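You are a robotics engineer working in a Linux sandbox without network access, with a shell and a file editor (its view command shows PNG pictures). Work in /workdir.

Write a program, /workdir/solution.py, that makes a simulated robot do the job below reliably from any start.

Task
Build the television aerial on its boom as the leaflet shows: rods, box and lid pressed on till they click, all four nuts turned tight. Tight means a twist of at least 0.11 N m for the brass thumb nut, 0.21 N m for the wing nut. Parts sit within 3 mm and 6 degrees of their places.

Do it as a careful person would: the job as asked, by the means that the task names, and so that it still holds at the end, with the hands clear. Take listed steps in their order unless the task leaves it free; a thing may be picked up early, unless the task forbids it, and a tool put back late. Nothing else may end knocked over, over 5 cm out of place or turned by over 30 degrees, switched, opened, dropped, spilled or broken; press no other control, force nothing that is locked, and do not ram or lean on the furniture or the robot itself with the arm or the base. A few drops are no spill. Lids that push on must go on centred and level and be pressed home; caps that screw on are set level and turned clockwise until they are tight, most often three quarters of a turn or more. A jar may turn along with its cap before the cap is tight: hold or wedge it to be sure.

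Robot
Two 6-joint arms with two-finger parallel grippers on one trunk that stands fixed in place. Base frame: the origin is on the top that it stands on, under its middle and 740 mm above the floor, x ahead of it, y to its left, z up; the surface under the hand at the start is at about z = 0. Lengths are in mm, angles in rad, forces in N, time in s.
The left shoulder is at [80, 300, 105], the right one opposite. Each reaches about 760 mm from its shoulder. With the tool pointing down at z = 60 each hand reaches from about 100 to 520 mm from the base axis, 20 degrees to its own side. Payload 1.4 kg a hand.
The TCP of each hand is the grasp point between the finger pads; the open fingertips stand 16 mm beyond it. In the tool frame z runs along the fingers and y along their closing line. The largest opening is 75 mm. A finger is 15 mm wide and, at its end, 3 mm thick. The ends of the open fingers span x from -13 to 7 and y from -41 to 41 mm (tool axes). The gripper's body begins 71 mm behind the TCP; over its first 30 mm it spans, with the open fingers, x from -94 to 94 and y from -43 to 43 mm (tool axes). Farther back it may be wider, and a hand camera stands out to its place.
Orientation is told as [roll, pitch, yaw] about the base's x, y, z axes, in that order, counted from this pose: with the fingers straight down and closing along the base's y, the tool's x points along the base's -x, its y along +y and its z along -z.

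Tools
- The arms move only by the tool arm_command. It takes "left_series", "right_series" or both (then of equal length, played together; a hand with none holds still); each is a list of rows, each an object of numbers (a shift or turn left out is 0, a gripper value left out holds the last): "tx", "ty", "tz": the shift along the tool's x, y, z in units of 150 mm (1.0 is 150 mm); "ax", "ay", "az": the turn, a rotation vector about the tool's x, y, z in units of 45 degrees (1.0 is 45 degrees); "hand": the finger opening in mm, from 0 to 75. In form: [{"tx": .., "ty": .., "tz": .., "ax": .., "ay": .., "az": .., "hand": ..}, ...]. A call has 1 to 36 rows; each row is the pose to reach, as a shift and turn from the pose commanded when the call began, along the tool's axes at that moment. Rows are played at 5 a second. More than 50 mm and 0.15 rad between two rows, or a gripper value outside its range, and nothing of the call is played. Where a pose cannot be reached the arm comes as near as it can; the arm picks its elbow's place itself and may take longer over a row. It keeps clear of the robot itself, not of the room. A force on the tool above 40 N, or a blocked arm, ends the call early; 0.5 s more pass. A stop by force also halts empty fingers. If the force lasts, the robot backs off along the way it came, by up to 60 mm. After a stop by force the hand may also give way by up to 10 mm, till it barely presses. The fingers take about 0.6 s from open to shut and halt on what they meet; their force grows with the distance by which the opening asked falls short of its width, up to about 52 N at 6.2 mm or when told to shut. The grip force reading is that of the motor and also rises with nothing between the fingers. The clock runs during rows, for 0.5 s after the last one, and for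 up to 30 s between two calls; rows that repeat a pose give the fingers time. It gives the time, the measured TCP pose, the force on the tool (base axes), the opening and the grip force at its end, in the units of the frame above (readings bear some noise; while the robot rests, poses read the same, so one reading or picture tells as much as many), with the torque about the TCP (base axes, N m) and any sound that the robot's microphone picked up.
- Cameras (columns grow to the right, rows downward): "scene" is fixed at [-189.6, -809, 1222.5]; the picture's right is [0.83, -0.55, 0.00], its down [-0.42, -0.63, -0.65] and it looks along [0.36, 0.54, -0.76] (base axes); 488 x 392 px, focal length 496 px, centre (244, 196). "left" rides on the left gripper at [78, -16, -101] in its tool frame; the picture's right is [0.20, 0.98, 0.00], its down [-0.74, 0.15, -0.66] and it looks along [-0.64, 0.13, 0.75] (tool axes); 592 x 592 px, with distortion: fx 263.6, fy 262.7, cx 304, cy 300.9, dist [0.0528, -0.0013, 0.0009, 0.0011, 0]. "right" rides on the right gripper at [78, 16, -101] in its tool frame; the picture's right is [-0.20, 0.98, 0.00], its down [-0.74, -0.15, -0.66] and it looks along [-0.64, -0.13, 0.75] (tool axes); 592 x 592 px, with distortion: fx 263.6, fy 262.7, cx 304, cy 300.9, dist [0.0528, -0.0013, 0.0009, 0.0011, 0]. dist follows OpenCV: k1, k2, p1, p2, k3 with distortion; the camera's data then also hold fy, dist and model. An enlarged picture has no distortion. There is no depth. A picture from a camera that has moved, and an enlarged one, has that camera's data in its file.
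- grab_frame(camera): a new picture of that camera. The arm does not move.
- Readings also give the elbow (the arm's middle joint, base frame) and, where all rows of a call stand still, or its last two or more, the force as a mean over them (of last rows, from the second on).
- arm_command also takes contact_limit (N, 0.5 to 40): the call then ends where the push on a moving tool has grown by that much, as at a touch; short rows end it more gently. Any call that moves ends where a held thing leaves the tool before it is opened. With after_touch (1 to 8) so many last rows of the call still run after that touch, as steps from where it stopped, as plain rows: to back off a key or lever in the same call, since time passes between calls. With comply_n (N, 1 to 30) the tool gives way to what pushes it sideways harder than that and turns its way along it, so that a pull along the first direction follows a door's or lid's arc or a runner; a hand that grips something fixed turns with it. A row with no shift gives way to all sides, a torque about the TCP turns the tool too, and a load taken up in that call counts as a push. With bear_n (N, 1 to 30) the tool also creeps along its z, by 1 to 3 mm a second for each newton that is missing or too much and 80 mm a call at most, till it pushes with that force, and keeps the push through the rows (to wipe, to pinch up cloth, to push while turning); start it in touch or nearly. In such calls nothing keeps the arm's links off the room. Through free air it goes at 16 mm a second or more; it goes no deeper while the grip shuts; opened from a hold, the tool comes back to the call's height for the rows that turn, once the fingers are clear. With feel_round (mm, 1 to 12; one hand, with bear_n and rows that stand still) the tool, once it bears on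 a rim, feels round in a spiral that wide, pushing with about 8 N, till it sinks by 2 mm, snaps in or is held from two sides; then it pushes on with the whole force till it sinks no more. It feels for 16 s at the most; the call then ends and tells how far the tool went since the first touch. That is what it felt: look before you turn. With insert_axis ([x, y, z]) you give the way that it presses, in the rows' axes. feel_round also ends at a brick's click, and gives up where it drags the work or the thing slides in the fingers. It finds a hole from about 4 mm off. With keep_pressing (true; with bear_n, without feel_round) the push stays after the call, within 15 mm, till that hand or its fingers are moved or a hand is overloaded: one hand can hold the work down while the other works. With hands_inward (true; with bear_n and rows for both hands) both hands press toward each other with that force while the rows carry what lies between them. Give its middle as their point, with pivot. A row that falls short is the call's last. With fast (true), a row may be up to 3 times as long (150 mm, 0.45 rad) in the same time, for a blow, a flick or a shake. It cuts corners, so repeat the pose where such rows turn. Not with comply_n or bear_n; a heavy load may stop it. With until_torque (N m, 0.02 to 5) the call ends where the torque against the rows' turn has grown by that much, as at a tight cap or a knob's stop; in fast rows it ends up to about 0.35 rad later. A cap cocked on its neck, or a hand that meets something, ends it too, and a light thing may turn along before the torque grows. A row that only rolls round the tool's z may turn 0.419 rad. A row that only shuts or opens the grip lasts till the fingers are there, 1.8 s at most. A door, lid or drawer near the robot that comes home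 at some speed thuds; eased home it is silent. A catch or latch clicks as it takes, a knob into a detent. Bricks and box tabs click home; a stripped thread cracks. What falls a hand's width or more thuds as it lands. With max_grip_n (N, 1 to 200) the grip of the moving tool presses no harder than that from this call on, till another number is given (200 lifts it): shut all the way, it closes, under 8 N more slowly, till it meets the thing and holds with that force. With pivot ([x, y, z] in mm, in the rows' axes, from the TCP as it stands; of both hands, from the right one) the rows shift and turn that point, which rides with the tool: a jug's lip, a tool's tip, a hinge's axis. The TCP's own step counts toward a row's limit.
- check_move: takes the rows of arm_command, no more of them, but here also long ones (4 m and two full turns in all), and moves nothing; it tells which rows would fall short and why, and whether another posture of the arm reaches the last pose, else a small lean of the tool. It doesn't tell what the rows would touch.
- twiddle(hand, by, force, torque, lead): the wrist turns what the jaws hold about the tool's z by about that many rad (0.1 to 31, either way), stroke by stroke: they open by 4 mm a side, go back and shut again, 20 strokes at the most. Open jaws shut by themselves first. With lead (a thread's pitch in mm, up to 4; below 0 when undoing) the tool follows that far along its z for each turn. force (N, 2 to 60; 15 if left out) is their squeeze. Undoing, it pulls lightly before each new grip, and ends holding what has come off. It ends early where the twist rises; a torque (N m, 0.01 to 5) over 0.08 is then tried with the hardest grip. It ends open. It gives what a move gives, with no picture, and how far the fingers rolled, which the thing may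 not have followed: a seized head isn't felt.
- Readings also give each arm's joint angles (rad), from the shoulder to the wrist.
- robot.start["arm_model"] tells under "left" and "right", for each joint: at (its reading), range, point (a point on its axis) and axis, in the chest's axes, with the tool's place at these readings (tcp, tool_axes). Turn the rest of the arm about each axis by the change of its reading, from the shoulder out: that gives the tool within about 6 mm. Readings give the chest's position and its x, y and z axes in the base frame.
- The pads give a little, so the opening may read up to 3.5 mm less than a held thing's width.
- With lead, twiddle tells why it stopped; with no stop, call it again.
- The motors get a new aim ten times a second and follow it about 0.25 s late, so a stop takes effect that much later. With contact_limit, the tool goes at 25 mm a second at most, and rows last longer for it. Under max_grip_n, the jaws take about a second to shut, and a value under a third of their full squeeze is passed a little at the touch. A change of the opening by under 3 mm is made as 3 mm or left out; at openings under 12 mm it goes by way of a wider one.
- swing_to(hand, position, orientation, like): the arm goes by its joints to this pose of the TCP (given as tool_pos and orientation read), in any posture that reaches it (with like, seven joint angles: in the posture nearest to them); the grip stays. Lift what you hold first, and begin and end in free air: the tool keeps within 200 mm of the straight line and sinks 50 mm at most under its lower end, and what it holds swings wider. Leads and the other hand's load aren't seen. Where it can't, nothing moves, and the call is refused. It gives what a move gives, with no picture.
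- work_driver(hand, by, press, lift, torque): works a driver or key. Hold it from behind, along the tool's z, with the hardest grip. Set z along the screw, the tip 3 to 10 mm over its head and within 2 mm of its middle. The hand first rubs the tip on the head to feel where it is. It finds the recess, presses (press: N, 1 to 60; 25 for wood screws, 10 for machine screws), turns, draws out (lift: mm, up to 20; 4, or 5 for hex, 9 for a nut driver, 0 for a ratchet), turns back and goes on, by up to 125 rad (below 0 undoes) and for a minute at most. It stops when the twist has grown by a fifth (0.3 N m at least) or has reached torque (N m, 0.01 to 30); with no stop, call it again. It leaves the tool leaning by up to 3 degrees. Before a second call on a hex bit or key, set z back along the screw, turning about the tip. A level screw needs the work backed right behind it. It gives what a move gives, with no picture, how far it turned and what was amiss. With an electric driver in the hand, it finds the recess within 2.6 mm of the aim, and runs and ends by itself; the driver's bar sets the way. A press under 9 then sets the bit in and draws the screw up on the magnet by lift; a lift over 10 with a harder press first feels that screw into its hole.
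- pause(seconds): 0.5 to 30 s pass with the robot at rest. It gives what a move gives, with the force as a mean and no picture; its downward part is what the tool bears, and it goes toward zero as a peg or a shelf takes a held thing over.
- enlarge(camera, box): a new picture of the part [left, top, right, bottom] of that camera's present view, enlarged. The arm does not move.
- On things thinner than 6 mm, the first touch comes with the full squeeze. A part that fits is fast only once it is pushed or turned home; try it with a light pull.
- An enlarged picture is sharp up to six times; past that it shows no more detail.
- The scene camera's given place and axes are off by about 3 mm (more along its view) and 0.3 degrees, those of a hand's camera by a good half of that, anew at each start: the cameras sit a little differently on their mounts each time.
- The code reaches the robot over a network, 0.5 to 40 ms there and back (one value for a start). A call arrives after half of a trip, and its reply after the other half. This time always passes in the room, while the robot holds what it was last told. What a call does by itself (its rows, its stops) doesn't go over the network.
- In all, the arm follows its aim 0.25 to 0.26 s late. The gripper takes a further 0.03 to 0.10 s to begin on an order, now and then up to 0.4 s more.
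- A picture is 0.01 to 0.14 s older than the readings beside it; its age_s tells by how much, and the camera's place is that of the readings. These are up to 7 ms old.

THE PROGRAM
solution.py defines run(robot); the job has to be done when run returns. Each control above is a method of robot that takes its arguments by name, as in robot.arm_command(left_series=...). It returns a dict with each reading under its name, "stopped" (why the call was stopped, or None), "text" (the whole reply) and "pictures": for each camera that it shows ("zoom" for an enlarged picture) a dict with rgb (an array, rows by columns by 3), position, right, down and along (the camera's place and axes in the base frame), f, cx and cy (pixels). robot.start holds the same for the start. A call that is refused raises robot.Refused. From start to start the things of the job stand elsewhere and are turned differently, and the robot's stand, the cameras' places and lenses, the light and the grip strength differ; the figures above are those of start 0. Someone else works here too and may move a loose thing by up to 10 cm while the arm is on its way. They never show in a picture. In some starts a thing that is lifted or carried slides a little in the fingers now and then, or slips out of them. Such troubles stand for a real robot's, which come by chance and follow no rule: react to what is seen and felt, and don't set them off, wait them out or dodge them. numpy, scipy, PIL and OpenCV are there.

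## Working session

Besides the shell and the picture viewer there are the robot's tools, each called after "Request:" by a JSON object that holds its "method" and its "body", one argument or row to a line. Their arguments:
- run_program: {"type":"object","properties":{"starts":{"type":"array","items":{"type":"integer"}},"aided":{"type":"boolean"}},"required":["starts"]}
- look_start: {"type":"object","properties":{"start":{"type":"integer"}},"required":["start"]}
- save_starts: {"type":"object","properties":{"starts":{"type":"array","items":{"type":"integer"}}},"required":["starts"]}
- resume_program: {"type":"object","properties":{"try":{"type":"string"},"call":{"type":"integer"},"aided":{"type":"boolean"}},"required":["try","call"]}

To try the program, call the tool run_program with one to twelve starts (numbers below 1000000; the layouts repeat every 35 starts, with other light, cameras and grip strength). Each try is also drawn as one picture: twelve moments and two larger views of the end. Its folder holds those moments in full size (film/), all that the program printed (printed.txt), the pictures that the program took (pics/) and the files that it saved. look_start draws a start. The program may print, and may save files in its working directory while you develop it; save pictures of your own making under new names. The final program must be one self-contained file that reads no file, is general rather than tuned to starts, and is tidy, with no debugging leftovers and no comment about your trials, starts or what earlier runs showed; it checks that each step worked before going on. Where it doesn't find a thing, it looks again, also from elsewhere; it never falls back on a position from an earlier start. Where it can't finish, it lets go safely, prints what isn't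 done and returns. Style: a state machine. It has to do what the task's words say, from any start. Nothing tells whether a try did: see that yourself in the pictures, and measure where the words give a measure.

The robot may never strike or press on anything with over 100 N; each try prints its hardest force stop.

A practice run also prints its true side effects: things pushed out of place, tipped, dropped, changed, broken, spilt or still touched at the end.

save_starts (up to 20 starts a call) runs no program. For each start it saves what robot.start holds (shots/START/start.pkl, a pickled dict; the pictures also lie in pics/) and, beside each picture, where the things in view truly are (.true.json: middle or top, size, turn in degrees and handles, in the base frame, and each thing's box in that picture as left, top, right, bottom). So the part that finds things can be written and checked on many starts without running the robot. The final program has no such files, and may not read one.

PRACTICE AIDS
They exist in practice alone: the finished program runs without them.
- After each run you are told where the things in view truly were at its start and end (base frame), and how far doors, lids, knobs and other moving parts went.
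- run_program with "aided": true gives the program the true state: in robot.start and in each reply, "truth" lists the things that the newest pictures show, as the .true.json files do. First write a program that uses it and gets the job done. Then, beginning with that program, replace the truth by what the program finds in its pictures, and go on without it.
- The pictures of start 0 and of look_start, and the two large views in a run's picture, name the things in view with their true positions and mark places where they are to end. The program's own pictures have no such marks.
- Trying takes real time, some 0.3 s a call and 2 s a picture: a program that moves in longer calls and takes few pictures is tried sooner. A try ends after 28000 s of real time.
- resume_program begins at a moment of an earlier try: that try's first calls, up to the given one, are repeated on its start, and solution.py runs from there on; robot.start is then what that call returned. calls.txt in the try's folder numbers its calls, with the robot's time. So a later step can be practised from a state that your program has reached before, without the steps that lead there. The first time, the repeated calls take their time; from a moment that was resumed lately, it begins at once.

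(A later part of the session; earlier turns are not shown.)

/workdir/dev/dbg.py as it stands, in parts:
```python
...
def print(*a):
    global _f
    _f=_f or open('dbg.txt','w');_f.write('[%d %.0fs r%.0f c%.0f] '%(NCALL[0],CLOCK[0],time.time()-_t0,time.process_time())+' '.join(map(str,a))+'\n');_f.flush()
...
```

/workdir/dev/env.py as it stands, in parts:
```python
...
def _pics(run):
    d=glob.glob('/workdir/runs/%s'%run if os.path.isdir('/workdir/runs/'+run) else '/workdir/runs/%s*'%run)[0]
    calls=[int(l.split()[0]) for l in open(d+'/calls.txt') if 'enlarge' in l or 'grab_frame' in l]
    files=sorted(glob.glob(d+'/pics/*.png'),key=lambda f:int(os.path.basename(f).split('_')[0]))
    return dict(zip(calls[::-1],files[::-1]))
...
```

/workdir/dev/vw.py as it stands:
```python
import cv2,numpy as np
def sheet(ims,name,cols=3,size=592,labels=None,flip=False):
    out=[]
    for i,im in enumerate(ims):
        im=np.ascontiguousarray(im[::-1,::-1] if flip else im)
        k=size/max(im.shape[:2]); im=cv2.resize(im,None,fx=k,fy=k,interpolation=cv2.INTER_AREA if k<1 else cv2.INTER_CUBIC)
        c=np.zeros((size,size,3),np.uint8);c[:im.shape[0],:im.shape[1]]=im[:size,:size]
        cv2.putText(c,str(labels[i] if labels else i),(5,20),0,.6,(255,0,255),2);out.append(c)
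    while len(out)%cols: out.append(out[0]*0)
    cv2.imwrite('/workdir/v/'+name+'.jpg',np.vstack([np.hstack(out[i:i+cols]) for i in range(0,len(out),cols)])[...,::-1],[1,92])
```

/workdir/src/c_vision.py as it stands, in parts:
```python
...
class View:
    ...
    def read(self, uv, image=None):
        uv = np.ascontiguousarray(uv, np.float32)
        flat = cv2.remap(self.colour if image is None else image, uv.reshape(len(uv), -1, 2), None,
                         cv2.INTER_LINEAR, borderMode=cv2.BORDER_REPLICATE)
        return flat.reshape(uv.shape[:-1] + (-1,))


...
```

Request:
{"method": "run_program", "body": {
  "starts": [218,224,227,230,231,234,235,236,238,239,240,242]
}}

```text
start 218: the program ran to its end; ended at 3488 s after 2063 calls; force stops 2, the hardest at 47 N; side effects: none; picture: runs/064_start218/film.png
truly, at the start (base frame, mm): folded dipole middle [355.0, 168.0, 20.0], turned -90.0 degrees; matching board middle [464.0, -58.0, 7.0], turned 114.0 degrees; mast clamp block middle [352.0, 291.0, 11.0], turned -2.0 degrees; mast clamp strap middle [446.0, 267.0, 8.0], turned 88.0 degrees; short aerial rod middle [77.0, -486.0, 8.0], turned -111.0 degrees; short aerial rod middle [379.0, -407.0, 8.0], turned -179.0 degrees; short aerial rod middle [326.0, -551.0, 8.0], turned 42.0 degrees; short aerial rod middle [407.0, -570.0, 14.0], turned -2.0 degrees; short aerial rod middle [456.0, -544.0, 8.0], turned 3.0 degrees; short aerial rod middle [167.0, -615.0, 8.0], turned -97.0 degrees; short aerial rod middle [196.0, -364.0, 8.0], turned -160.0 degrees; short aerial rod middle [427.0, -180.0, 8.0], turned -157.0 degrees; long reflector rod middle [237.0, -49.0, 8.0], turned 25.0 degrees; junction box base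 middle [530.0, 301.0, 19.0], turned -69.0 degrees; brass thumb nut middle [472.0, -2.0, 9.0], turned 137.0 degrees; junction box lid middle [483.0, -353.0, 18.0], turned 115.0 degrees
truly, at the end (base frame, mm): folded dipole middle [330.0, -70.0, 45.0], turned -91.0 degrees; mast clamp block middle [330.0, 57.0, 42.0], turned -90.0 degrees; mast clamp strap middle [330.0, 57.0, 61.0], turned 90.0 degrees; short aerial rod middle [330.0, -398.0, 34.0], turned 90.0 degrees; short aerial rod middle [330.0, -226.0, 34.0], turned -90.0 degrees; short aerial rod middle [330.0, -269.0, 34.0], turned -90.0 degrees; short aerial rod middle [330.0, -355.0, 34.0], turned 90.0 degrees; short aerial rod middle [330.0, -312.0, 34.0], turned -90.0 degrees; short aerial rod middle [330.0, -441.0, 34.0], turned 90.0 degrees; short aerial rod middle [330.0, -183.0, 34.0], turned -90.0 degrees; short aerial rod middle [330.0, -140.0, 34.0], turned -90.0 degrees; long reflector rod middle [330.0, -9.0, 34.0], turned -90.0 degrees; junction box base middle [330.0, -88.0, 39.0], turned 90.0 degrees; junction box lid middle [330.0, -88.0, 53.0], turned 90.0 degrees; wing nut middle [330.0, 31.0, 68.0], turned 123.0 degrees; wing nut middle [330.0, 83.0, 68.0], turned 128.0 degrees
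screw: the fingers did not shut on the thumb nut
pick: the fingers met something at the rod
pick: the fingers met something at the rod
The aerial is built.

start 224: the program ran to its end; ended at 3427 s after 2083 calls; force stops 0; side effects: none; picture: runs/064_start224/film.png
truly, at the start (base frame, mm): folded dipole middle [449.0, 571.0, 14.0], turned 91.0 degrees; matching board middle [472.0, 166.0, 7.0], turned 179.0 degrees; mast clamp block middle [604.0, 656.0, 11.0], turned -153.0 degrees; mast clamp strap middle [469.0, 457.0, 8.0], turned 74.0 degrees; short aerial rod middle [152.0, 5.0, 8.0], turned 87.0 degrees; short aerial rod middle [577.0, -212.0, 8.0], turned -14.0 degrees; short aerial rod middle [226.0, -156.0, 8.0], turned -57.0 degrees; short aerial rod middle [222.0, -63.0, 8.0], turned 78.0 degrees; short aerial rod middle [373.0, -182.0, 8.0], turned -13.0 degrees; short aerial rod middle [394.0, 130.0, 8.0], turned 179.0 degrees; short aerial rod middle [421.0, 242.0, 8.0], turned 76.0 degrees; short aerial rod middle [228.0, 83.0, 8.0], turned 84.0 degrees; long reflector rod middle [299.0, 741.0, 8.0], turned -78.0 degrees; junction box base middle [452.0, 332.0, 19.0], turned 31.0 degrees; brass thumb nut middle [382.0, 298.0, 9.0], turned -48.0 degrees; brass thumb nut middle [475.0, 58.0, 9.0], turned 161.0 degrees
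truly, at the end (base frame, mm): folded dipole middle [330.0, 330.0, 45.0], turned -91.0 degrees; short aerial rod middle [330.0, 131.0, 34.0], turned 90.0 degrees; short aerial rod middle [330.0, -41.0, 34.0], turned 89.0 degrees; short aerial rod middle [330.0, 45.0, 34.0], turned -90.0 degrees; short aerial rod middle [330.0, 88.0, 34.0], turned 90.0 degrees; short aerial rod middle [330.0, 2.0, 34.0], turned 89.0 degrees; short aerial rod middle [330.0, 217.0, 34.0], turned -90.0 degrees; short aerial rod middle [330.0, 260.0, 34.0], turned 90.0 degrees; short aerial rod middle [330.0, 174.0, 34.0], turned -89.0 degrees; long reflector rod middle [330.0, 391.0, 34.0], turned 91.0 degrees; junction box base middle [330.0, 312.0, 39.0], turned -90.0 degrees; junction box lid middle [330.0, 312.0, 53.0], turned -90.0 degrees; tuner module middle [287.0, -458.0, 31.0], turned -90.0 degrees; red plug-in module middle [347.0, -458.0, 32.0], turned -90.0 degrees; yellow plug-in module middle [287.0, -372.0, 32.0], turned -90.0 degrees; white plug-in module middle [347.0, -372.0, 32.0], turned -90.0 degrees
pick: the fingers did not shut on the wing nut
pick: a move with the board was stopped: stopped in row 2 (left hand): the held thing left the tool; the commanded pose is now the measured one
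The aerial is built.

start 227: the program ran to its end; ended at 3161 s after 1860 calls; force stops 0; side effects: none; picture: runs/064_start227/film.png
truly, at the start (base frame, mm): folded dipole middle [355.0, 318.0, 20.0], turned -90.0 degrees; matching board middle [196.0, -98.0, 7.0], turned 175.0 degrees; mast clamp block middle [641.0, 254.0, 11.0], turned -112.0 degrees; mast clamp strap middle [452.0, 76.0, 8.0], turned -107.0 degrees; short aerial rod middle [234.0, -374.0, 8.0], turned -113.0 degrees; short aerial rod middle [168.0, -242.0, 8.0], turned 148.0 degrees; short aerial rod middle [574.0, -390.0, 8.0], turned -84.0 degrees; short aerial rod middle [394.0, -427.0, 8.0], turned -62.0 degrees; short aerial rod middle [579.0, -519.0, 8.0], turned -94.0 degrees; short aerial rod middle [452.0, -321.0, 8.0], turned 73.0 degrees; short aerial rod middle [431.0, -75.0, 8.0], turned -37.0 degrees; long reflector rod middle [344.0, 426.0, 8.0], turned -86.0 degrees; junction box base middle [540.0, 314.0, 19.0], turned 105.0 degrees; junction box lid middle [471.0, -207.0, 18.0], turned -17.0 degrees; wing nut middle [518.0, 83.0, 5.0], turned -169.0 degrees; wing nut middle [584.0, -311.0, 5.0], turned -118.0 degrees
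truly, at the end (base frame, mm): folded dipole middle [329.0, 80.0, 45.0], turned -90.0 degrees; mast clamp block middle [330.0, 206.0, 42.0], turned 90.0 degrees; mast clamp strap middle [329.0, 207.0, 61.0], turned 90.0 degrees; short aerial rod middle [330.0, -119.0, 34.0], turned -90.0 degrees; short aerial rod middle [330.0, -248.0, 34.0], turned 89.0 degrees; short aerial rod middle [330.0, -33.0, 34.0], turned -89.0 degrees; short aerial rod middle [330.0, -205.0, 34.0], turned 90.0 degrees; short aerial rod middle [330.0, -162.0, 34.0], turned -90.0 degrees; short aerial rod middle [330.0, -291.0, 34.0], turned 90.0 degrees; short aerial rod middle [330.0, -76.0, 34.0], turned -89.0 degrees; short aerial rod middle [330.0, 10.0, 34.0], turned -89.0 degrees; long reflector rod middle [330.0, 141.0, 34.0], turned 90.0 degrees; junction box base middle [330.0, 62.0, 39.0], turned 90.0 degrees; junction box lid middle [330.0, 62.0, 53.0], turned -90.0 degrees; yellow plug-in module middle [287.0, -622.0, 32.0], turned -90.0 degrees; tuner module middle [287.0, -708.0, 31.0], turned -90.0 degrees
The aerial is built.

start 230: the program ran to its end; ended at 3120 s after 1834 calls; force stops 0; side effects: none; picture: runs/064_start230/film.png
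truly, at the start (base frame, mm): folded dipole middle [207.0, -152.0, 11.0], turned 24.0 degrees; matching board middle [516.0, 67.0, 7.0], turned 65.0 degrees; mast clamp strap middle [505.0, -72.0, 8.0], turned 81.0 degrees; short aerial rod middle [330.0, -650.0, 8.0], turned -71.0 degrees; short aerial rod middle [116.0, -507.0, 8.0], turned 155.0 degrees; short aerial rod middle [251.0, -534.0, 8.0], turned -45.0 degrees; short aerial rod middle [203.0, -368.0, 8.0], turned 10.0 degrees; short aerial rod middle [384.0, -279.0, 8.0], turned 21.0 degrees; short aerial rod middle [501.0, -578.0, 8.0], turned 4.0 degrees; short aerial rod middle [587.0, -515.0, 8.0], turned -20.0 degrees; short aerial rod middle [431.0, -620.0, 8.0], turned -5.0 degrees; long reflector rod middle [496.0, 308.0, 8.0], turned 95.0 degrees; junction box base middle [670.0, 146.0, 19.0], turned -1.0 degrees; brass thumb nut middle [433.0, -184.0, 9.0], turned 172.0 degrees; brass thumb nut middle [272.0, -401.0, 9.0], turned 108.0 degrees; junction box lid middle [164.0, 26.0, 18.0], turned -149.0 degrees
truly, at the end (base frame, mm): folded dipole middle [330.0, -70.0, 45.0], turned -91.0 degrees; mast clamp block middle [330.0, 57.0, 42.0], turned 90.0 degrees; mast clamp strap middle [329.0, 56.0, 61.0], turned 90.0 degrees; short aerial rod middle [330.0, -398.0, 34.0], turned 89.0 degrees; short aerial rod middle [330.0, -269.0, 34.0], turned -90.0 degrees; short aerial rod middle [330.0, -226.0, 34.0], turned 90.0 degrees; short aerial rod middle [330.0, -183.0, 34.0], turned -90.0 degrees; short aerial rod middle [330.0, -140.0, 34.0], turned 90.0 degrees; short aerial rod middle [330.0, -312.0, 34.0], turned 90.0 degrees; short aerial rod middle [330.0, -441.0, 34.0], turned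 -90.0 degrees; short aerial rod middle [330.0, -355.0, 34.0], turned 89.0 degrees; long reflector rod middle [330.0, -9.0, 34.0], turned 89.0 degrees; junction box base middle [330.0, -88.0, 39.0], turned -90.0 degrees; junction box lid middle [330.0, -88.0, 53.0], turned 90.0 degrees; wing nut middle [330.0, 31.0, 68.0], turned 121.0 degrees; wing nut middle [330.0, 83.0, 68.0], turned 132.0 degrees
fit: the right arm was stopped on its way: stopped in row 5 (right hand): the held thing left the tool; the commanded pose is now the measured one
The aerial is built.

start 231: the program ran to its end; ended at 3053 s after 1739 calls; force stops 0; side effects: none; picture: runs/064_start231/film.png
truly, at the start (base frame, mm): folded dipole middle [278.0, 314.0, 11.0], turned 88.0 degrees; matching board middle [555.0, 206.0, 7.0], turned 31.0 degrees; mast clamp block middle [225.0, 99.0, 11.0], turned -133.0 degrees; mast clamp strap middle [513.0, 272.0, 8.0], turned 6.0 degrees; short aerial rod middle [282.0, -514.0, 8.0], turned -129.0 degrees; short aerial rod middle [659.0, -404.0, 8.0], turned 49.0 degrees; short aerial rod middle [416.0, -186.0, 8.0], turned -21.0 degrees; short aerial rod middle [143.0, -221.0, 8.0], turned 6.0 degrees; short aerial rod middle [245.0, -368.0, 8.0], turned -14.0 degrees; short aerial rod middle [460.0, -524.0, 14.0], turned 2.0 degrees; short aerial rod middle [526.0, -459.0, 8.0], turned 169.0 degrees; short aerial rod middle [493.0, -327.0, 8.0], turned 102.0 degrees; long reflector rod middle [285.0, 442.0, 8.0], turned -129.0 degrees; junction box base middle [440.0, 105.0, 19.0], turned -179.0 degrees; brass thumb nut middle [575.0, 279.0, 9.0], turned 80.0 degrees; brass thumb nut middle [169.0, -65.0,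 9.0], turned 103.0 degrees
truly, at the end (base frame, mm): folded dipole middle [330.0, 29.0, 45.0], turned -90.0 degrees; mast clamp block middle [329.0, 157.0, 42.0], turned 91.0 degrees; mast clamp strap middle [329.0, 157.0, 61.0], turned -90.0 degrees; short aerial rod middle [330.0, -212.0, 34.0], turned -90.0 degrees; short aerial rod middle [330.0, -341.0, 34.0], turned -90.0 degrees; short aerial rod middle [330.0, -40.0, 34.0], turned 90.0 degrees; short aerial rod middle [330.0, -169.0, 34.0], turned -90.0 degrees; short aerial rod middle [330.0, -298.0, 34.0], turned 89.0 degrees; short aerial rod middle [330.0, -255.0, 34.0], turned -91.0 degrees; short aerial rod middle [330.0, -126.0, 34.0], turned -90.0 degrees; long reflector rod middle [330.0, 91.0, 34.0], turned -90.0 degrees; yellow plug-in module middle [287.0, -672.0, 32.0], turned -90.0 degrees; tuner module middle [287.0, -758.0, 31.0], turned -90.0 degrees; white plug-in module middle [347.0, -672.0, 32.0], turned -90.0 degrees; red plug-in module middle [347.0, -758.0, 32.0], turned -90.0 degrees; blue plug-in module middle [407.0, -672.0, 32.0], turned -90.0 degrees
pick: the fingers did not shut on the wing nut
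The aerial is built.

start 234: the program ran to its end; ended at 3187 s after 1832 calls; force stops 0; side effects: none; picture: runs/064_start234/film.png
truly, at the start (base frame, mm): folded dipole middle [261.0, 405.0, 14.0], turned 89.0 degrees; matching board middle [157.0, 120.0, 7.0], turned 135.0 degrees; mast clamp block middle [454.0, 327.0, 11.0], turned -100.0 degrees; mast clamp strap middle [687.0, 500.0, 8.0], turned 95.0 degrees; short aerial rod middle [304.0, -346.0, 8.0], turned 31.0 degrees; short aerial rod middle [173.0, -147.0, 8.0], turned -72.0 degrees; short aerial rod middle [450.0, -44.0, 8.0], turned -119.0 degrees; short aerial rod middle [414.0, -383.0, 8.0], turned -5.0 degrees; short aerial rod middle [461.0, -320.0, 14.0], turned 2.0 degrees; short aerial rod middle [632.0, -383.0, 8.0], turned -67.0 degrees; short aerial rod middle [478.0, -172.0, 8.0], turned -99.0 degrees; short aerial rod middle [631.0, -234.0, 8.0], turned -25.0 degrees; long reflector rod middle [441.0, 556.0, 8.0], turned 48.0 degrees; junction box base middle [575.0, 333.0, 19.0], turned 49.0 degrees; brass thumb nut middle [416.0, 115.0, 9.0], turned 46.0 degrees; junction box lid middle [237.0, 31.0, 18.0], turned 53.0 degrees
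truly, at the end (base frame, mm): folded dipole middle [330.0, 179.0, 46.0], turned -91.0 degrees; mast clamp block middle [330.0, 307.0, 42.0], turned -90.0 degrees; mast clamp strap middle [330.0, 307.0, 61.0], turned 90.0 degrees; short aerial rod middle [330.0, -19.0, 34.0], turned -90.0 degrees; short aerial rod middle [330.0, 67.0, 34.0], turned 91.0 degrees; short aerial rod middle [330.0, 110.0, 34.0], turned 91.0 degrees; short aerial rod middle [330.0, -105.0, 34.0], turned 90.0 degrees; short aerial rod middle [330.0, -62.0, 34.0], turned -90.0 degrees; short aerial rod middle [330.0, -191.0, 34.0], turned 90.0 degrees; short aerial rod middle [330.0, 24.0, 34.0], turned -89.0 degrees; short aerial rod middle [330.0, -148.0, 34.0], turned -90.0 degrees; long reflector rod middle [330.0, 241.0, 34.0], turned -90.0 degrees; junction box lid middle [330.0, 162.0, 54.0], turned 89.0 degrees; yellow plug-in module middle [287.0, -522.0, 32.0], turned -90.0 degrees; red plug-in module middle [347.0, -608.0, 32.0], turned -90.0 degrees; white plug-in module middle [347.0, -522.0, 32.0], turned -90.0 degrees
put_down: there is no clear way
put_down: there is no clear way
put_down: there is no clear way
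pick: the rod does not show in the hand
The aerial is built.

start 235: the program ran to its end; ended at 2909 s after 1647 calls; force stops 0; side effects: none; picture: runs/064_start235/film.png
truly, at the start (base frame, mm): folded dipole middle [355.0, 368.0, 20.0], turned -90.0 degrees; matching board middle [503.0, 336.0, 7.0], turned 138.0 degrees; mast clamp block middle [179.0, 199.0, 11.0], turned -143.0 degrees; mast clamp strap middle [524.0, 525.0, 8.0], turned 94.0 degrees; short aerial rod middle [252.0, -440.0, 8.0], turned -146.0 degrees; short aerial rod middle [217.0, -311.0, 8.0], turned -165.0 degrees; short aerial rod middle [192.0, -132.0, 8.0], turned 174.0 degrees; short aerial rod middle [458.0, -255.0, 8.0], turned -94.0 degrees; short aerial rod middle [418.0, -111.0, 8.0], turned -175.0 degrees; short aerial rod middle [283.0, -241.0, 8.0], turned 1.0 degrees; short aerial rod middle [484.0, -403.0, 8.0], turned 51.0 degrees; short aerial rod middle [491.0, -28.0, 8.0], turned -2.0 degrees; long reflector rod middle [391.0, 441.0, 14.0], turned -84.0 degrees; junction box base middle [408.0, 531.0, 19.0], turned -55.0 degrees; brass thumb nut middle [414.0, 22.0, 9.0], turned 114.0 degrees; brass thumb nut middle [448.0, 154.0, 9.0], turned 14.0 degrees
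truly, at the end (base frame, mm): folded dipole middle [330.0, 130.0, 45.0], turned -91.0 degrees; mast clamp block middle [330.0, 258.0, 42.0], turned 90.0 degrees; mast clamp strap middle [329.0, 257.0, 61.0], turned -90.0 degrees; short aerial rod middle [330.0, -241.0, 34.0], turned 90.0 degrees; short aerial rod middle [330.0, -155.0, 34.0], turned -90.0 degrees; short aerial rod middle [330.0, -26.0, 34.0], turned -90.0 degrees; short aerial rod middle [330.0, -112.0, 34.0], turned 90.0 degrees; short aerial rod middle [330.0, 17.0, 34.0], turned 91.0 degrees; short aerial rod middle [330.0, -69.0, 34.0], turned -90.0 degrees; short aerial rod middle [330.0, -198.0, 34.0], turned -90.0 degrees; short aerial rod middle [330.0, 60.0, 34.0], turned -89.0 degrees; long reflector rod middle [330.0, 191.0, 34.0], turned -89.0 degrees; junction box base middle [330.0, 112.0, 39.0], turned -90.0 degrees; junction box lid middle [330.0, 112.0, 53.0], turned -90.0 degrees; wing nut middle [330.0, 283.0, 68.0], turned -13.0 degrees; wing nut middle [330.0, 231.0, 68.0], turned 157.0 degrees
pick: the fingers did not shut on the wing nut
The aerial is built.

start 236: the program ran to its end; ended at 3015 s after 1749 calls; force stops 0; side effects: none; picture: runs/064_start236/film.png
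truly, at the start (base frame, mm): folded dipole middle [111.0, 16.0, 11.0], turned -5.0 degrees; matching board middle [425.0, 193.0, 7.0], turned 100.0 degrees; mast clamp block middle [546.0, 238.0, 11.0], turned 67.0 degrees; mast clamp strap middle [585.0, 356.0, 8.0], turned -130.0 degrees; short aerial rod middle [380.0, -330.0, 8.0], turned 173.0 degrees; short aerial rod middle [227.0, -450.0, 8.0], turned -49.0 degrees; short aerial rod middle [202.0, -205.0, 8.0], turned 9.0 degrees; short aerial rod middle [372.0, -484.0, 8.0], turned -22.0 degrees; short aerial rod middle [463.0, -108.0, 8.0], turned 167.0 degrees; short aerial rod middle [646.0, -388.0, 8.0], turned 23.0 degrees; short aerial rod middle [547.0, -204.0, 14.0], turned 7.0 degrees; short aerial rod middle [538.0, -415.0, 8.0], turned 161.0 degrees; long reflector rod middle [450.0, 486.0, 8.0], turned -96.0 degrees; junction box base middle [635.0, 272.0, 19.0], turned -104.0 degrees; brass thumb nut middle [399.0, -21.0, 9.0], turned 8.0 degrees; junction box lid middle [478.0, 105.0, 18.0], turned -146.0 degrees
truly, at the end (base frame, mm): folded dipole middle [330.0, 80.0, 45.0], turned -91.0 degrees; mast clamp block middle [330.0, 206.0, 42.0], turned -90.0 degrees; mast clamp strap middle [330.0, 207.0, 61.0], turned 90.0 degrees; short aerial rod middle [330.0, -162.0, 34.0], turned 90.0 degrees; short aerial rod middle [330.0, -33.0, 34.0], turned -89.0 degrees; short aerial rod middle [330.0, -205.0, 34.0], turned 90.0 degrees; short aerial rod middle [330.0, 10.0, 34.0], turned 91.0 degrees; short aerial rod middle [330.0, -291.0, 34.0], turned 90.0 degrees; short aerial rod middle [330.0, -76.0, 34.0], turned 90.0 degrees; short aerial rod middle [330.0, -248.0, 34.0], turned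 -90.0 degrees; long reflector rod middle [330.0, 141.0, 34.0], turned 90.0 degrees; junction box base middle [330.0, 62.0, 39.0], turned -90.0 degrees; junction box lid middle [330.0, 62.0, 53.0], turned -90.0 degrees; wing nut middle [330.0, 233.0, 68.0], turned -21.0 degrees; yellow plug-in module middle [287.0, -622.0, 32.0], turned -90.0 degrees; tuner module middle [287.0, -708.0, 31.0], turned -90.0 degrees
The aerial is built.

start 238: the program ran to its end; ended at 3562 s after 2088 calls; force stops 0; side effects: none; picture: runs/064_start238/film.png
truly, at the start (base frame, mm): folded dipole middle [223.0, -94.0, 11.0], turned -167.0 degrees; matching board middle [511.0, -345.0, 7.0], turned -70.0 degrees; mast clamp block middle [501.0, -94.0, 11.0], turned 86.0 degrees; mast clamp strap middle [499.0, 209.0, 8.0], turned -122.0 degrees; short aerial rod middle [192.0, -599.0, 8.0], turned -98.0 degrees; short aerial rod middle [124.0, -479.0, 8.0], turned 87.0 degrees; short aerial rod middle [486.0, -437.0, 8.0], turned -110.0 degrees; short aerial rod middle [393.0, -553.0, 8.0], turned 131.0 degrees; short aerial rod middle [534.0, -629.0, 8.0], turned -148.0 degrees; short aerial rod middle [299.0, -567.0, 8.0], turned -172.0 degrees; short aerial rod middle [215.0, -355.0, 8.0], turned 151.0 degrees; short aerial rod middle [495.0, -240.0, 8.0], turned 166.0 degrees; long reflector rod middle [335.0, 288.0, 8.0], turned 37.0 degrees; junction box base middle [485.0, 5.0, 19.0], turned 58.0 degrees; brass thumb nut middle [386.0, -232.0, 9.0], turned -70.0 degrees; brass thumb nut middle [446.0, -97.0, 9.0], turned -102.0 degrees
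truly, at the end (base frame, mm): folded dipole middle [330.0, -70.0, 45.0], turned -91.0 degrees; mast clamp block middle [330.0, 57.0, 42.0], turned 90.0 degrees; mast clamp strap middle [329.0, 57.0, 61.0], turned -90.0 degrees; short aerial rod middle [330.0, -398.0, 34.0], turned 89.0 degrees; short aerial rod middle [330.0, -355.0, 34.0], turned -90.0 degrees; short aerial rod middle [330.0, -226.0, 34.0], turned -90.0 degrees; short aerial rod middle [330.0, -269.0, 34.0], turned -90.0 degrees; short aerial rod middle [330.0, -441.0, 34.0], turned 89.0 degrees; short aerial rod middle [330.0, -312.0, 34.0], turned -90.0 degrees; short aerial rod middle [330.0, -183.0, 34.0], turned -90.0 degrees; short aerial rod middle [330.0, -140.0, 34.0], turned -90.0 degrees; long reflector rod middle [330.0, -9.0, 34.0], turned 89.0 degrees; junction box base middle [330.0, -88.0, 39.0], turned -90.0 degrees; junction box lid middle [330.0, -88.0, 53.0], turned -90.0 degrees; wing nut middle [330.0, 83.0, 68.0], turned 135.0 degrees; wing nut middle [330.0, 31.0, 68.0], turned 126.0 degrees
calibrate: the left camera does not find the boom
pick: the fingers did not shut on the wing nut
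The aerial is built.

start 239: the program ran to its end; ended at 3162 s after 1831 calls; force stops 0; side effects: none; picture: runs/064_start239/film.png
truly, at the start (base frame, mm): folded dipole middle [355.0, 468.0, 20.0], turned -90.0 degrees; matching board middle [436.0, 97.0, 7.0], turned 72.0 degrees; mast clamp block middle [643.0, 431.0, 11.0], turned -142.0 degrees; mast clamp strap middle [562.0, 549.0, 8.0], turned -95.0 degrees; short aerial rod middle [115.0, 29.0, 8.0], turned 6.0 degrees; short aerial rod middle [408.0, -318.0, 8.0], turned 13.0 degrees; short aerial rod middle [305.0, -255.0, 8.0], turned 4.0 degrees; short aerial rod middle [503.0, -16.0, 8.0], turned 179.0 degrees; short aerial rod middle [619.0, -264.0, 8.0], turned 25.0 degrees; short aerial rod middle [432.0, -4.0, 8.0], turned -173.0 degrees; short aerial rod middle [494.0, -164.0, 8.0], turned -111.0 degrees; long reflector rod middle [365.0, 582.0, 8.0], turned -65.0 degrees; brass thumb nut middle [384.0, 318.0, 9.0], turned -14.0 degrees; brass thumb nut middle [441.0, 212.0, 9.0], turned 50.0 degrees; junction box lid middle [488.0, 347.0, 18.0], turned 102.0 degrees; wing nut middle [371.0, -216.0, 5.0], turned -105.0 degrees
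truly, at the end (base frame, mm): folded dipole middle [330.0, 229.0, 45.0], turned -91.0 degrees; mast clamp block middle [330.0, 357.0, 42.0], turned 90.0 degrees; short aerial rod middle [330.0, 117.0, 34.0], turned 90.0 degrees; short aerial rod middle [330.0, -98.0, 34.0], turned 90.0 degrees; short aerial rod middle [330.0, 74.0, 34.0], turned 90.0 degrees; short aerial rod middle [330.0, -141.0, 34.0], turned -91.0 degrees; short aerial rod middle [330.0, 160.0, 34.0], turned -89.0 degrees; short aerial rod middle [330.0, -12.0, 34.0], turned 90.0 degrees; long reflector rod middle [330.0, 291.0, 34.0], turned 90.0 degrees; junction box base middle [330.0, 212.0, 39.0], turned -90.0 degrees; junction box lid middle [330.0, 212.0, 53.0], turned 90.0 degrees; tuner module middle [287.0, -558.0, 31.0], turned -90.0 degrees; burnt light plate middle [255.0, 910.0, 7.0], turned -90.0 degrees
fit: the left arm was stopped on its way: stopped in row 9 (left hand): the held thing left the tool; the commanded pose is now the measured one
The aerial is built.

start 240: the program ran to its end; ended at 2928 s after 1694 calls; force stops 0; side effects: none; picture: runs/064_start240/film.png
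truly, at the start (base frame, mm): folded dipole middle [355.0, 668.0, 20.0], turned -90.0 degrees; matching board middle [513.0, 624.0, 7.0], turned -79.0 degrees; mast clamp block middle [569.0, 739.0, 11.0], turned 69.0 degrees; mast clamp strap middle [430.0, 453.0, 8.0], turned -47.0 degrees; short aerial rod middle [239.0, 109.0, 8.0], turned -7.0 degrees; short aerial rod middle [128.0, -44.0, 8.0], turned 71.0 degrees; short aerial rod middle [119.0, 120.0, 8.0], turned 38.0 degrees; short aerial rod middle [307.0, -88.0, 8.0], turned 154.0 degrees; short aerial rod middle [418.0, -57.0, 8.0], turned -169.0 degrees; short aerial rod middle [503.0, -133.0, 8.0], turned 160.0 degrees; short aerial rod middle [644.0, 33.0, 8.0], turned -130.0 degrees; short aerial rod middle [466.0, 63.0, 8.0], turned 94.0 degrees; long reflector rod middle [320.0, 856.0, 8.0], turned 51.0 degrees; junction box base middle [120.0, 463.0, 19.0], turned 126.0 degrees; brass thumb nut middle [500.0, 118.0, 9.0], turned -36.0 degrees; brass thumb nut middle [458.0, 229.0, 9.0], turned 99.0 degrees
truly, at the end (base frame, mm): folded dipole middle [330.0, 430.0, 45.0], turned -91.0 degrees; mast clamp block middle [330.0, 557.0, 42.0], turned 90.0 degrees; mast clamp strap middle [330.0, 558.0, 61.0], turned 90.0 degrees; short aerial rod middle [330.0, 360.0, 34.0], turned 91.0 degrees; short aerial rod middle [330.0, 145.0, 34.0], turned 91.0 degrees; short aerial rod middle [330.0, 274.0, 34.0], turned -90.0 degrees; short aerial rod middle [330.0, 188.0, 34.0], turned 90.0 degrees; short aerial rod middle [330.0, 231.0, 34.0], turned 90.0 degrees; short aerial rod middle [330.0, 102.0, 34.0], turned 91.0 degrees; short aerial rod middle [330.0, 59.0, 34.0], turned 90.0 degrees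; short aerial rod middle [330.0, 317.0, 34.0], turned -90.0 degrees; long reflector rod middle [330.0, 491.0, 34.0], turned 90.0 degrees; junction box lid middle [330.0, 412.0, 53.0], turned 90.0 degrees; tuner module middle [287.0, -358.0, 31.0], turned -90.0 degrees
pick: the fingers did not shut on the wing nut
The aerial is built.

start 242: the program ran to its end; ended at 3424 s after 2127 calls; force stops 0; side effects: none; picture: runs/064_start242/film.png
truly, at the start (base frame, mm): folded dipole middle [220.0, -6.0, 11.0], turned 25.0 degrees; matching board middle [497.0, 0.0, 7.0], turned 125.0 degrees; mast clamp block middle [634.0, 81.0, 11.0], turned -110.0 degrees; mast clamp strap middle [400.0, 18.0, 8.0], turned -145.0 degrees; short aerial rod middle [242.0, -588.0, 8.0], turned 15.0 degrees; short aerial rod middle [334.0, -619.0, 8.0], turned -12.0 degrees; short aerial rod middle [601.0, -542.0, 8.0], turned -81.0 degrees; short aerial rod middle [86.0, -459.0, 8.0], turned -140.0 degrees; short aerial rod middle [559.0, -456.0, 8.0], turned 96.0 degrees; short aerial rod middle [463.0, -677.0, 8.0], turned 81.0 degrees; short aerial rod middle [532.0, -352.0, 14.0], turned 24.0 degrees; short aerial rod middle [424.0, -455.0, 8.0], turned -155.0 degrees; long reflector rod middle [332.0, 378.0, 8.0], turned -52.0 degrees; junction box base middle [440.0, -220.0, 19.0], turned -164.0 degrees; brass thumb nut middle [483.0, 170.0, 9.0], turned -158.0 degrees; brass thumb nut middle [222.0, -363.0, 9.0], turned -173.0 degrees
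truly, at the end (base frame, mm): folded dipole middle [330.0, -70.0, 45.0], turned -91.0 degrees; mast clamp block middle [329.0, 57.0, 42.0], turned 90.0 degrees; mast clamp strap middle [329.0, 56.0, 61.0], turned 90.0 degrees; short aerial rod middle [330.0, -441.0, 34.0], turned 90.0 degrees; short aerial rod middle [330.0, -398.0, 34.0], turned -90.0 degrees; short aerial rod middle [330.0, -140.0, 34.0], turned -91.0 degrees; long reflector rod middle [330.0, -9.0, 34.0], turned 92.0 degrees; junction box base middle [330.0, -88.0, 39.0], turned 90.0 degrees; junction box lid middle [330.0, -88.0, 53.0], turned 90.0 degrees; wing nut middle [330.0, 31.0, 68.0], turned -58.0 degrees; wing nut middle [330.0, 83.0, 68.0], turned -45.0 degrees; white diffuser middle [205.0, 780.0, 24.0], turned -90.0 degrees; burnt light plate middle [255.0, 610.0, 7.0], turned -90.0 degrees; new light plate middle [255.0, 700.0, 7.0], turned -90.0 degrees; yellow plug-in module middle [287.0, -772.0, 32.0], turned -90.0 degrees; new driver middle [345.0, 700.0, 31.0], turned -90.0 degrees
pick: a move with the board was stopped: stopped in row 3 (right hand): the held thing left the tool; the commanded pose is now the measured one
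pick: a move with the rod was stopped: stopped in row 5 (right hand): the held thing left the tool; the commanded pose is now the measured one
put_down: the right arm was stopped on its way: stopped in row 25 (right hand): the held thing left the tool; the commanded pose is now the measured one
The aerial is built.
```

```bash
cd /workdir; md5sum solution.py; ls runs/064_start242/film; python -c "
from PIL import Image
import glob
print(Image.open('runs/064_start242/film.png').size)
for f in sorted(glob.glob('runs/064_start242/film/*.png'))[-4:]: print(f,Image.open(f).size)"; cat dev/t107.py; cat dev/sh.py
```

```text
10b0290bdd602f5164287500514a5630  solution.py
00_0s.png
01_93s.png
02_159s.png
03_335s.png
04_527s.png
05_903s.png
06_1114s.png
07_1538s.png
08_1898s.png
09_2603s.png
10_3038s.png
11_3424s.png
(1280, 1000)
runs/064_start242/film/08_1898s.png (640, 400)
runs/064_start242/film/09_2603s.png (640, 400)
runs/064_start242/film/10_3038s.png (640, 400)
runs/064_start242/film/11_3424s.png (640, 400)
exec(open('/workdir/dev/env.py').read())
import vw
run='061_start183';B0=shift(330,-180,0)
I=boom_items();wood=Shape(*I[1:10]);S=seats()
metal=Shape(I[0],*I[10:],*[displaced(i,S[k].pose(np.eye(4))[:3,3]) for k in (0,1) for i in S[k].kind.shape.items])
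ims=[]
for n in (356,578,857,1309):
    v=pic(run,n);about=lever(B0[:3,3]-carry(B0,(0,236,30)))
    best=lambda sh,T,d,bl:max((seek(sh,shift(*o)@T,v,about@np.linalg.inv(d)@about.T,bl) for o in [(0,0,0)]+[(a,b,c) for a in(-6,6) for b in(-6,6) for c in (0,8)]),key=lambda f:f.score)
    m=best(metal,B0,trust(6,2),[])
    w=best(wood,m.pose,trust(4,1.5),[(metal,m.pose)])
    k=shift(0,236,20)
    print(n,round(m.score,2),round(w.score,2),'boom vs cradle',gap(w.pose@k,m.pose@k)*([1]*3+[57.3]*3))
    ims.append(draw(v,[(metal,m.pose)]) if 0 else draw(v,[(wood,m.pose),(metal,m.pose)],[(metal,m.pose)],2 if n!=578 else 1)[(slice(100,700),slice(320,920)) if n!=578 else (slice(None),)])
vw.sheet(ims,'a',2,750,['356','578','857','1309'])
import sys,glob,cv2
sys.path.insert(0,'/workdir/dev');import vw
# usage: sh.py cols size files...
cols,size=int(sys.argv[1]),int(sys.argv[2]);fs=sys.argv[3:]
vw.sheet([cv2.imread(f)[...,::-1] for f in fs],'a',cols,size,[f.split('/')[-1][:22] for f in fs])
```

View /workdir/runs/064_start242/film.png

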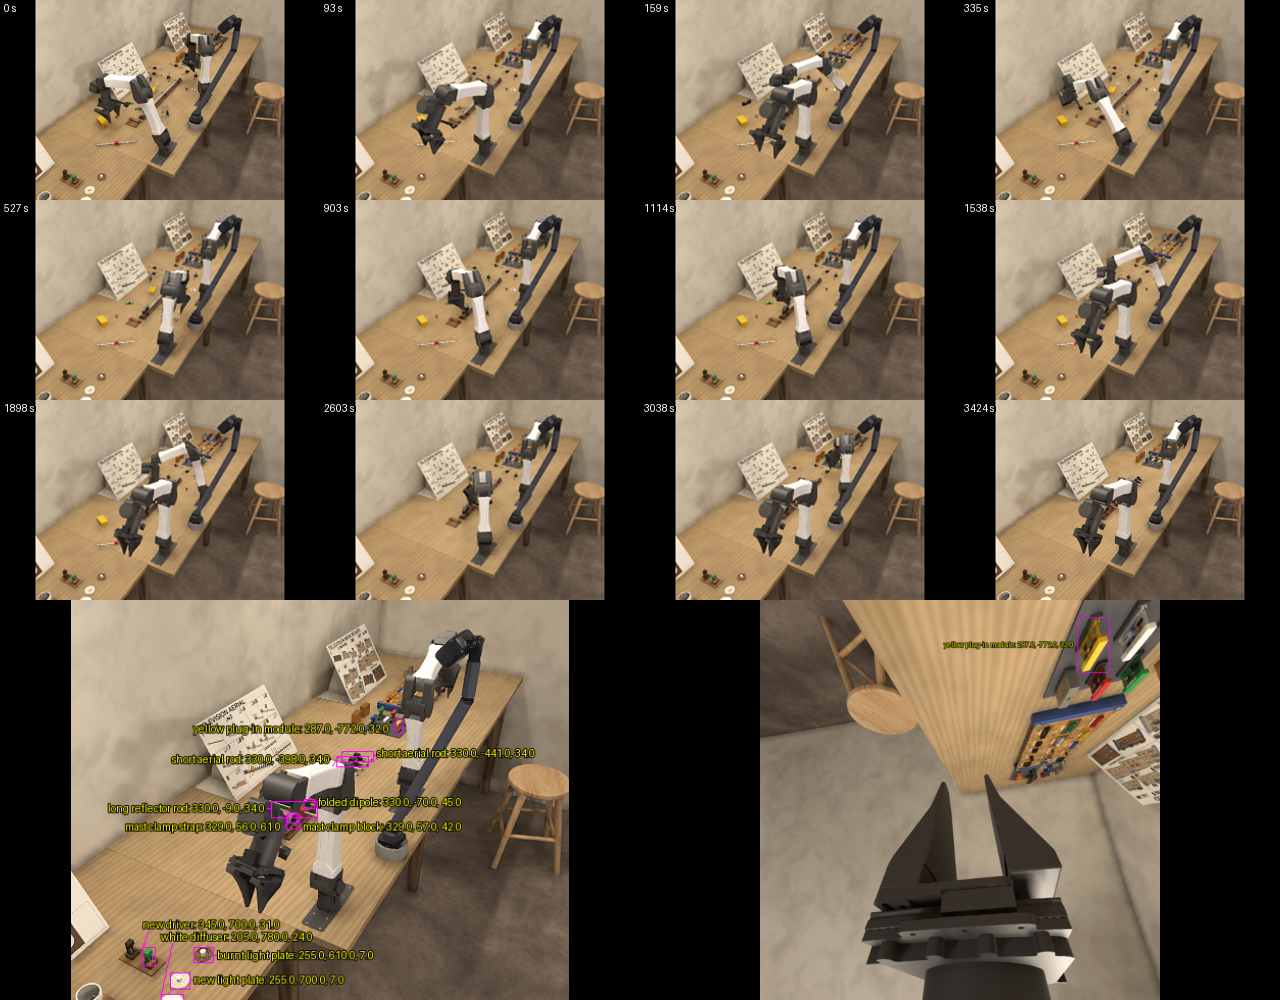

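```bash
cd /workdir; export OMP_NUM_THREADS=1 OPENBLAS_NUM_THREADS=1; cat > dev/t110.py <<'E'
exec(open('/workdir/dev/env.py').read())
import re
def tile(run,n,size,label):
    im=cv2.resize(cv2.imread(_pics(run)[n]),(size,size),interpolation=cv2.INTER_AREA);cv2.putText(im,label,(4,18),0,.6,(0,255,255),2);return im
A,B,C=[],[],[]
for d in sorted(glob.glob('runs/064_*')):
    run=os.path.basename(d);L=[l.split() for l in open(d+'/calls.txt')];s=''.join(l[-1][0] for l in L)
    nuts=[int(L[m.end()-1][0]) for m in re.finditer('aaaasaae',s)]
    frames=[int(l[0]) for l in L if l[-1]=='grab_frame']
    print(run,nuts,frames[-1])
    A.append(tile(run,nuts[-1],400,run[9:]+' '+str(nuts[-1])));B.append(tile(run,nuts[1],400,run[9:]+' '+str(nuts[1])));C.append(tile(run,frames[-1],500,run[9:]))
for name,T in (('thumbs',A),('wings',B),('rods',C)):
    cv2.imwrite('v/%s064.jpg'%name,np.vstack([np.hstack(T[i:i+4]) for i in (0,4,8)]))
E
python dev/t110.py
```

```text
064_start218 [422, 683, 1063, 1280] 2040
064_start224 [546, 788, 1099, 1254] 2063
064_start227 [393, 608, 910, 1031] 1839
064_start230 [464, 707, 989, 1097] 1807
064_start231 [455, 688, 953, 1092] 1711
064_start234 [453, 601, 886, 1029] 1807
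064_start235 [401, 572, 862, 997] 1627
064_start236 [432, 633, 916, 1016] 1729
064_start238 [511, 838, 1176, 1284] 2068
064_start239 [465, 641, 993, 1124] 1810
064_start240 [489, 727, 990, 1090] 1667
064_start242 [569, 849, 1157, 1327] 2101
```

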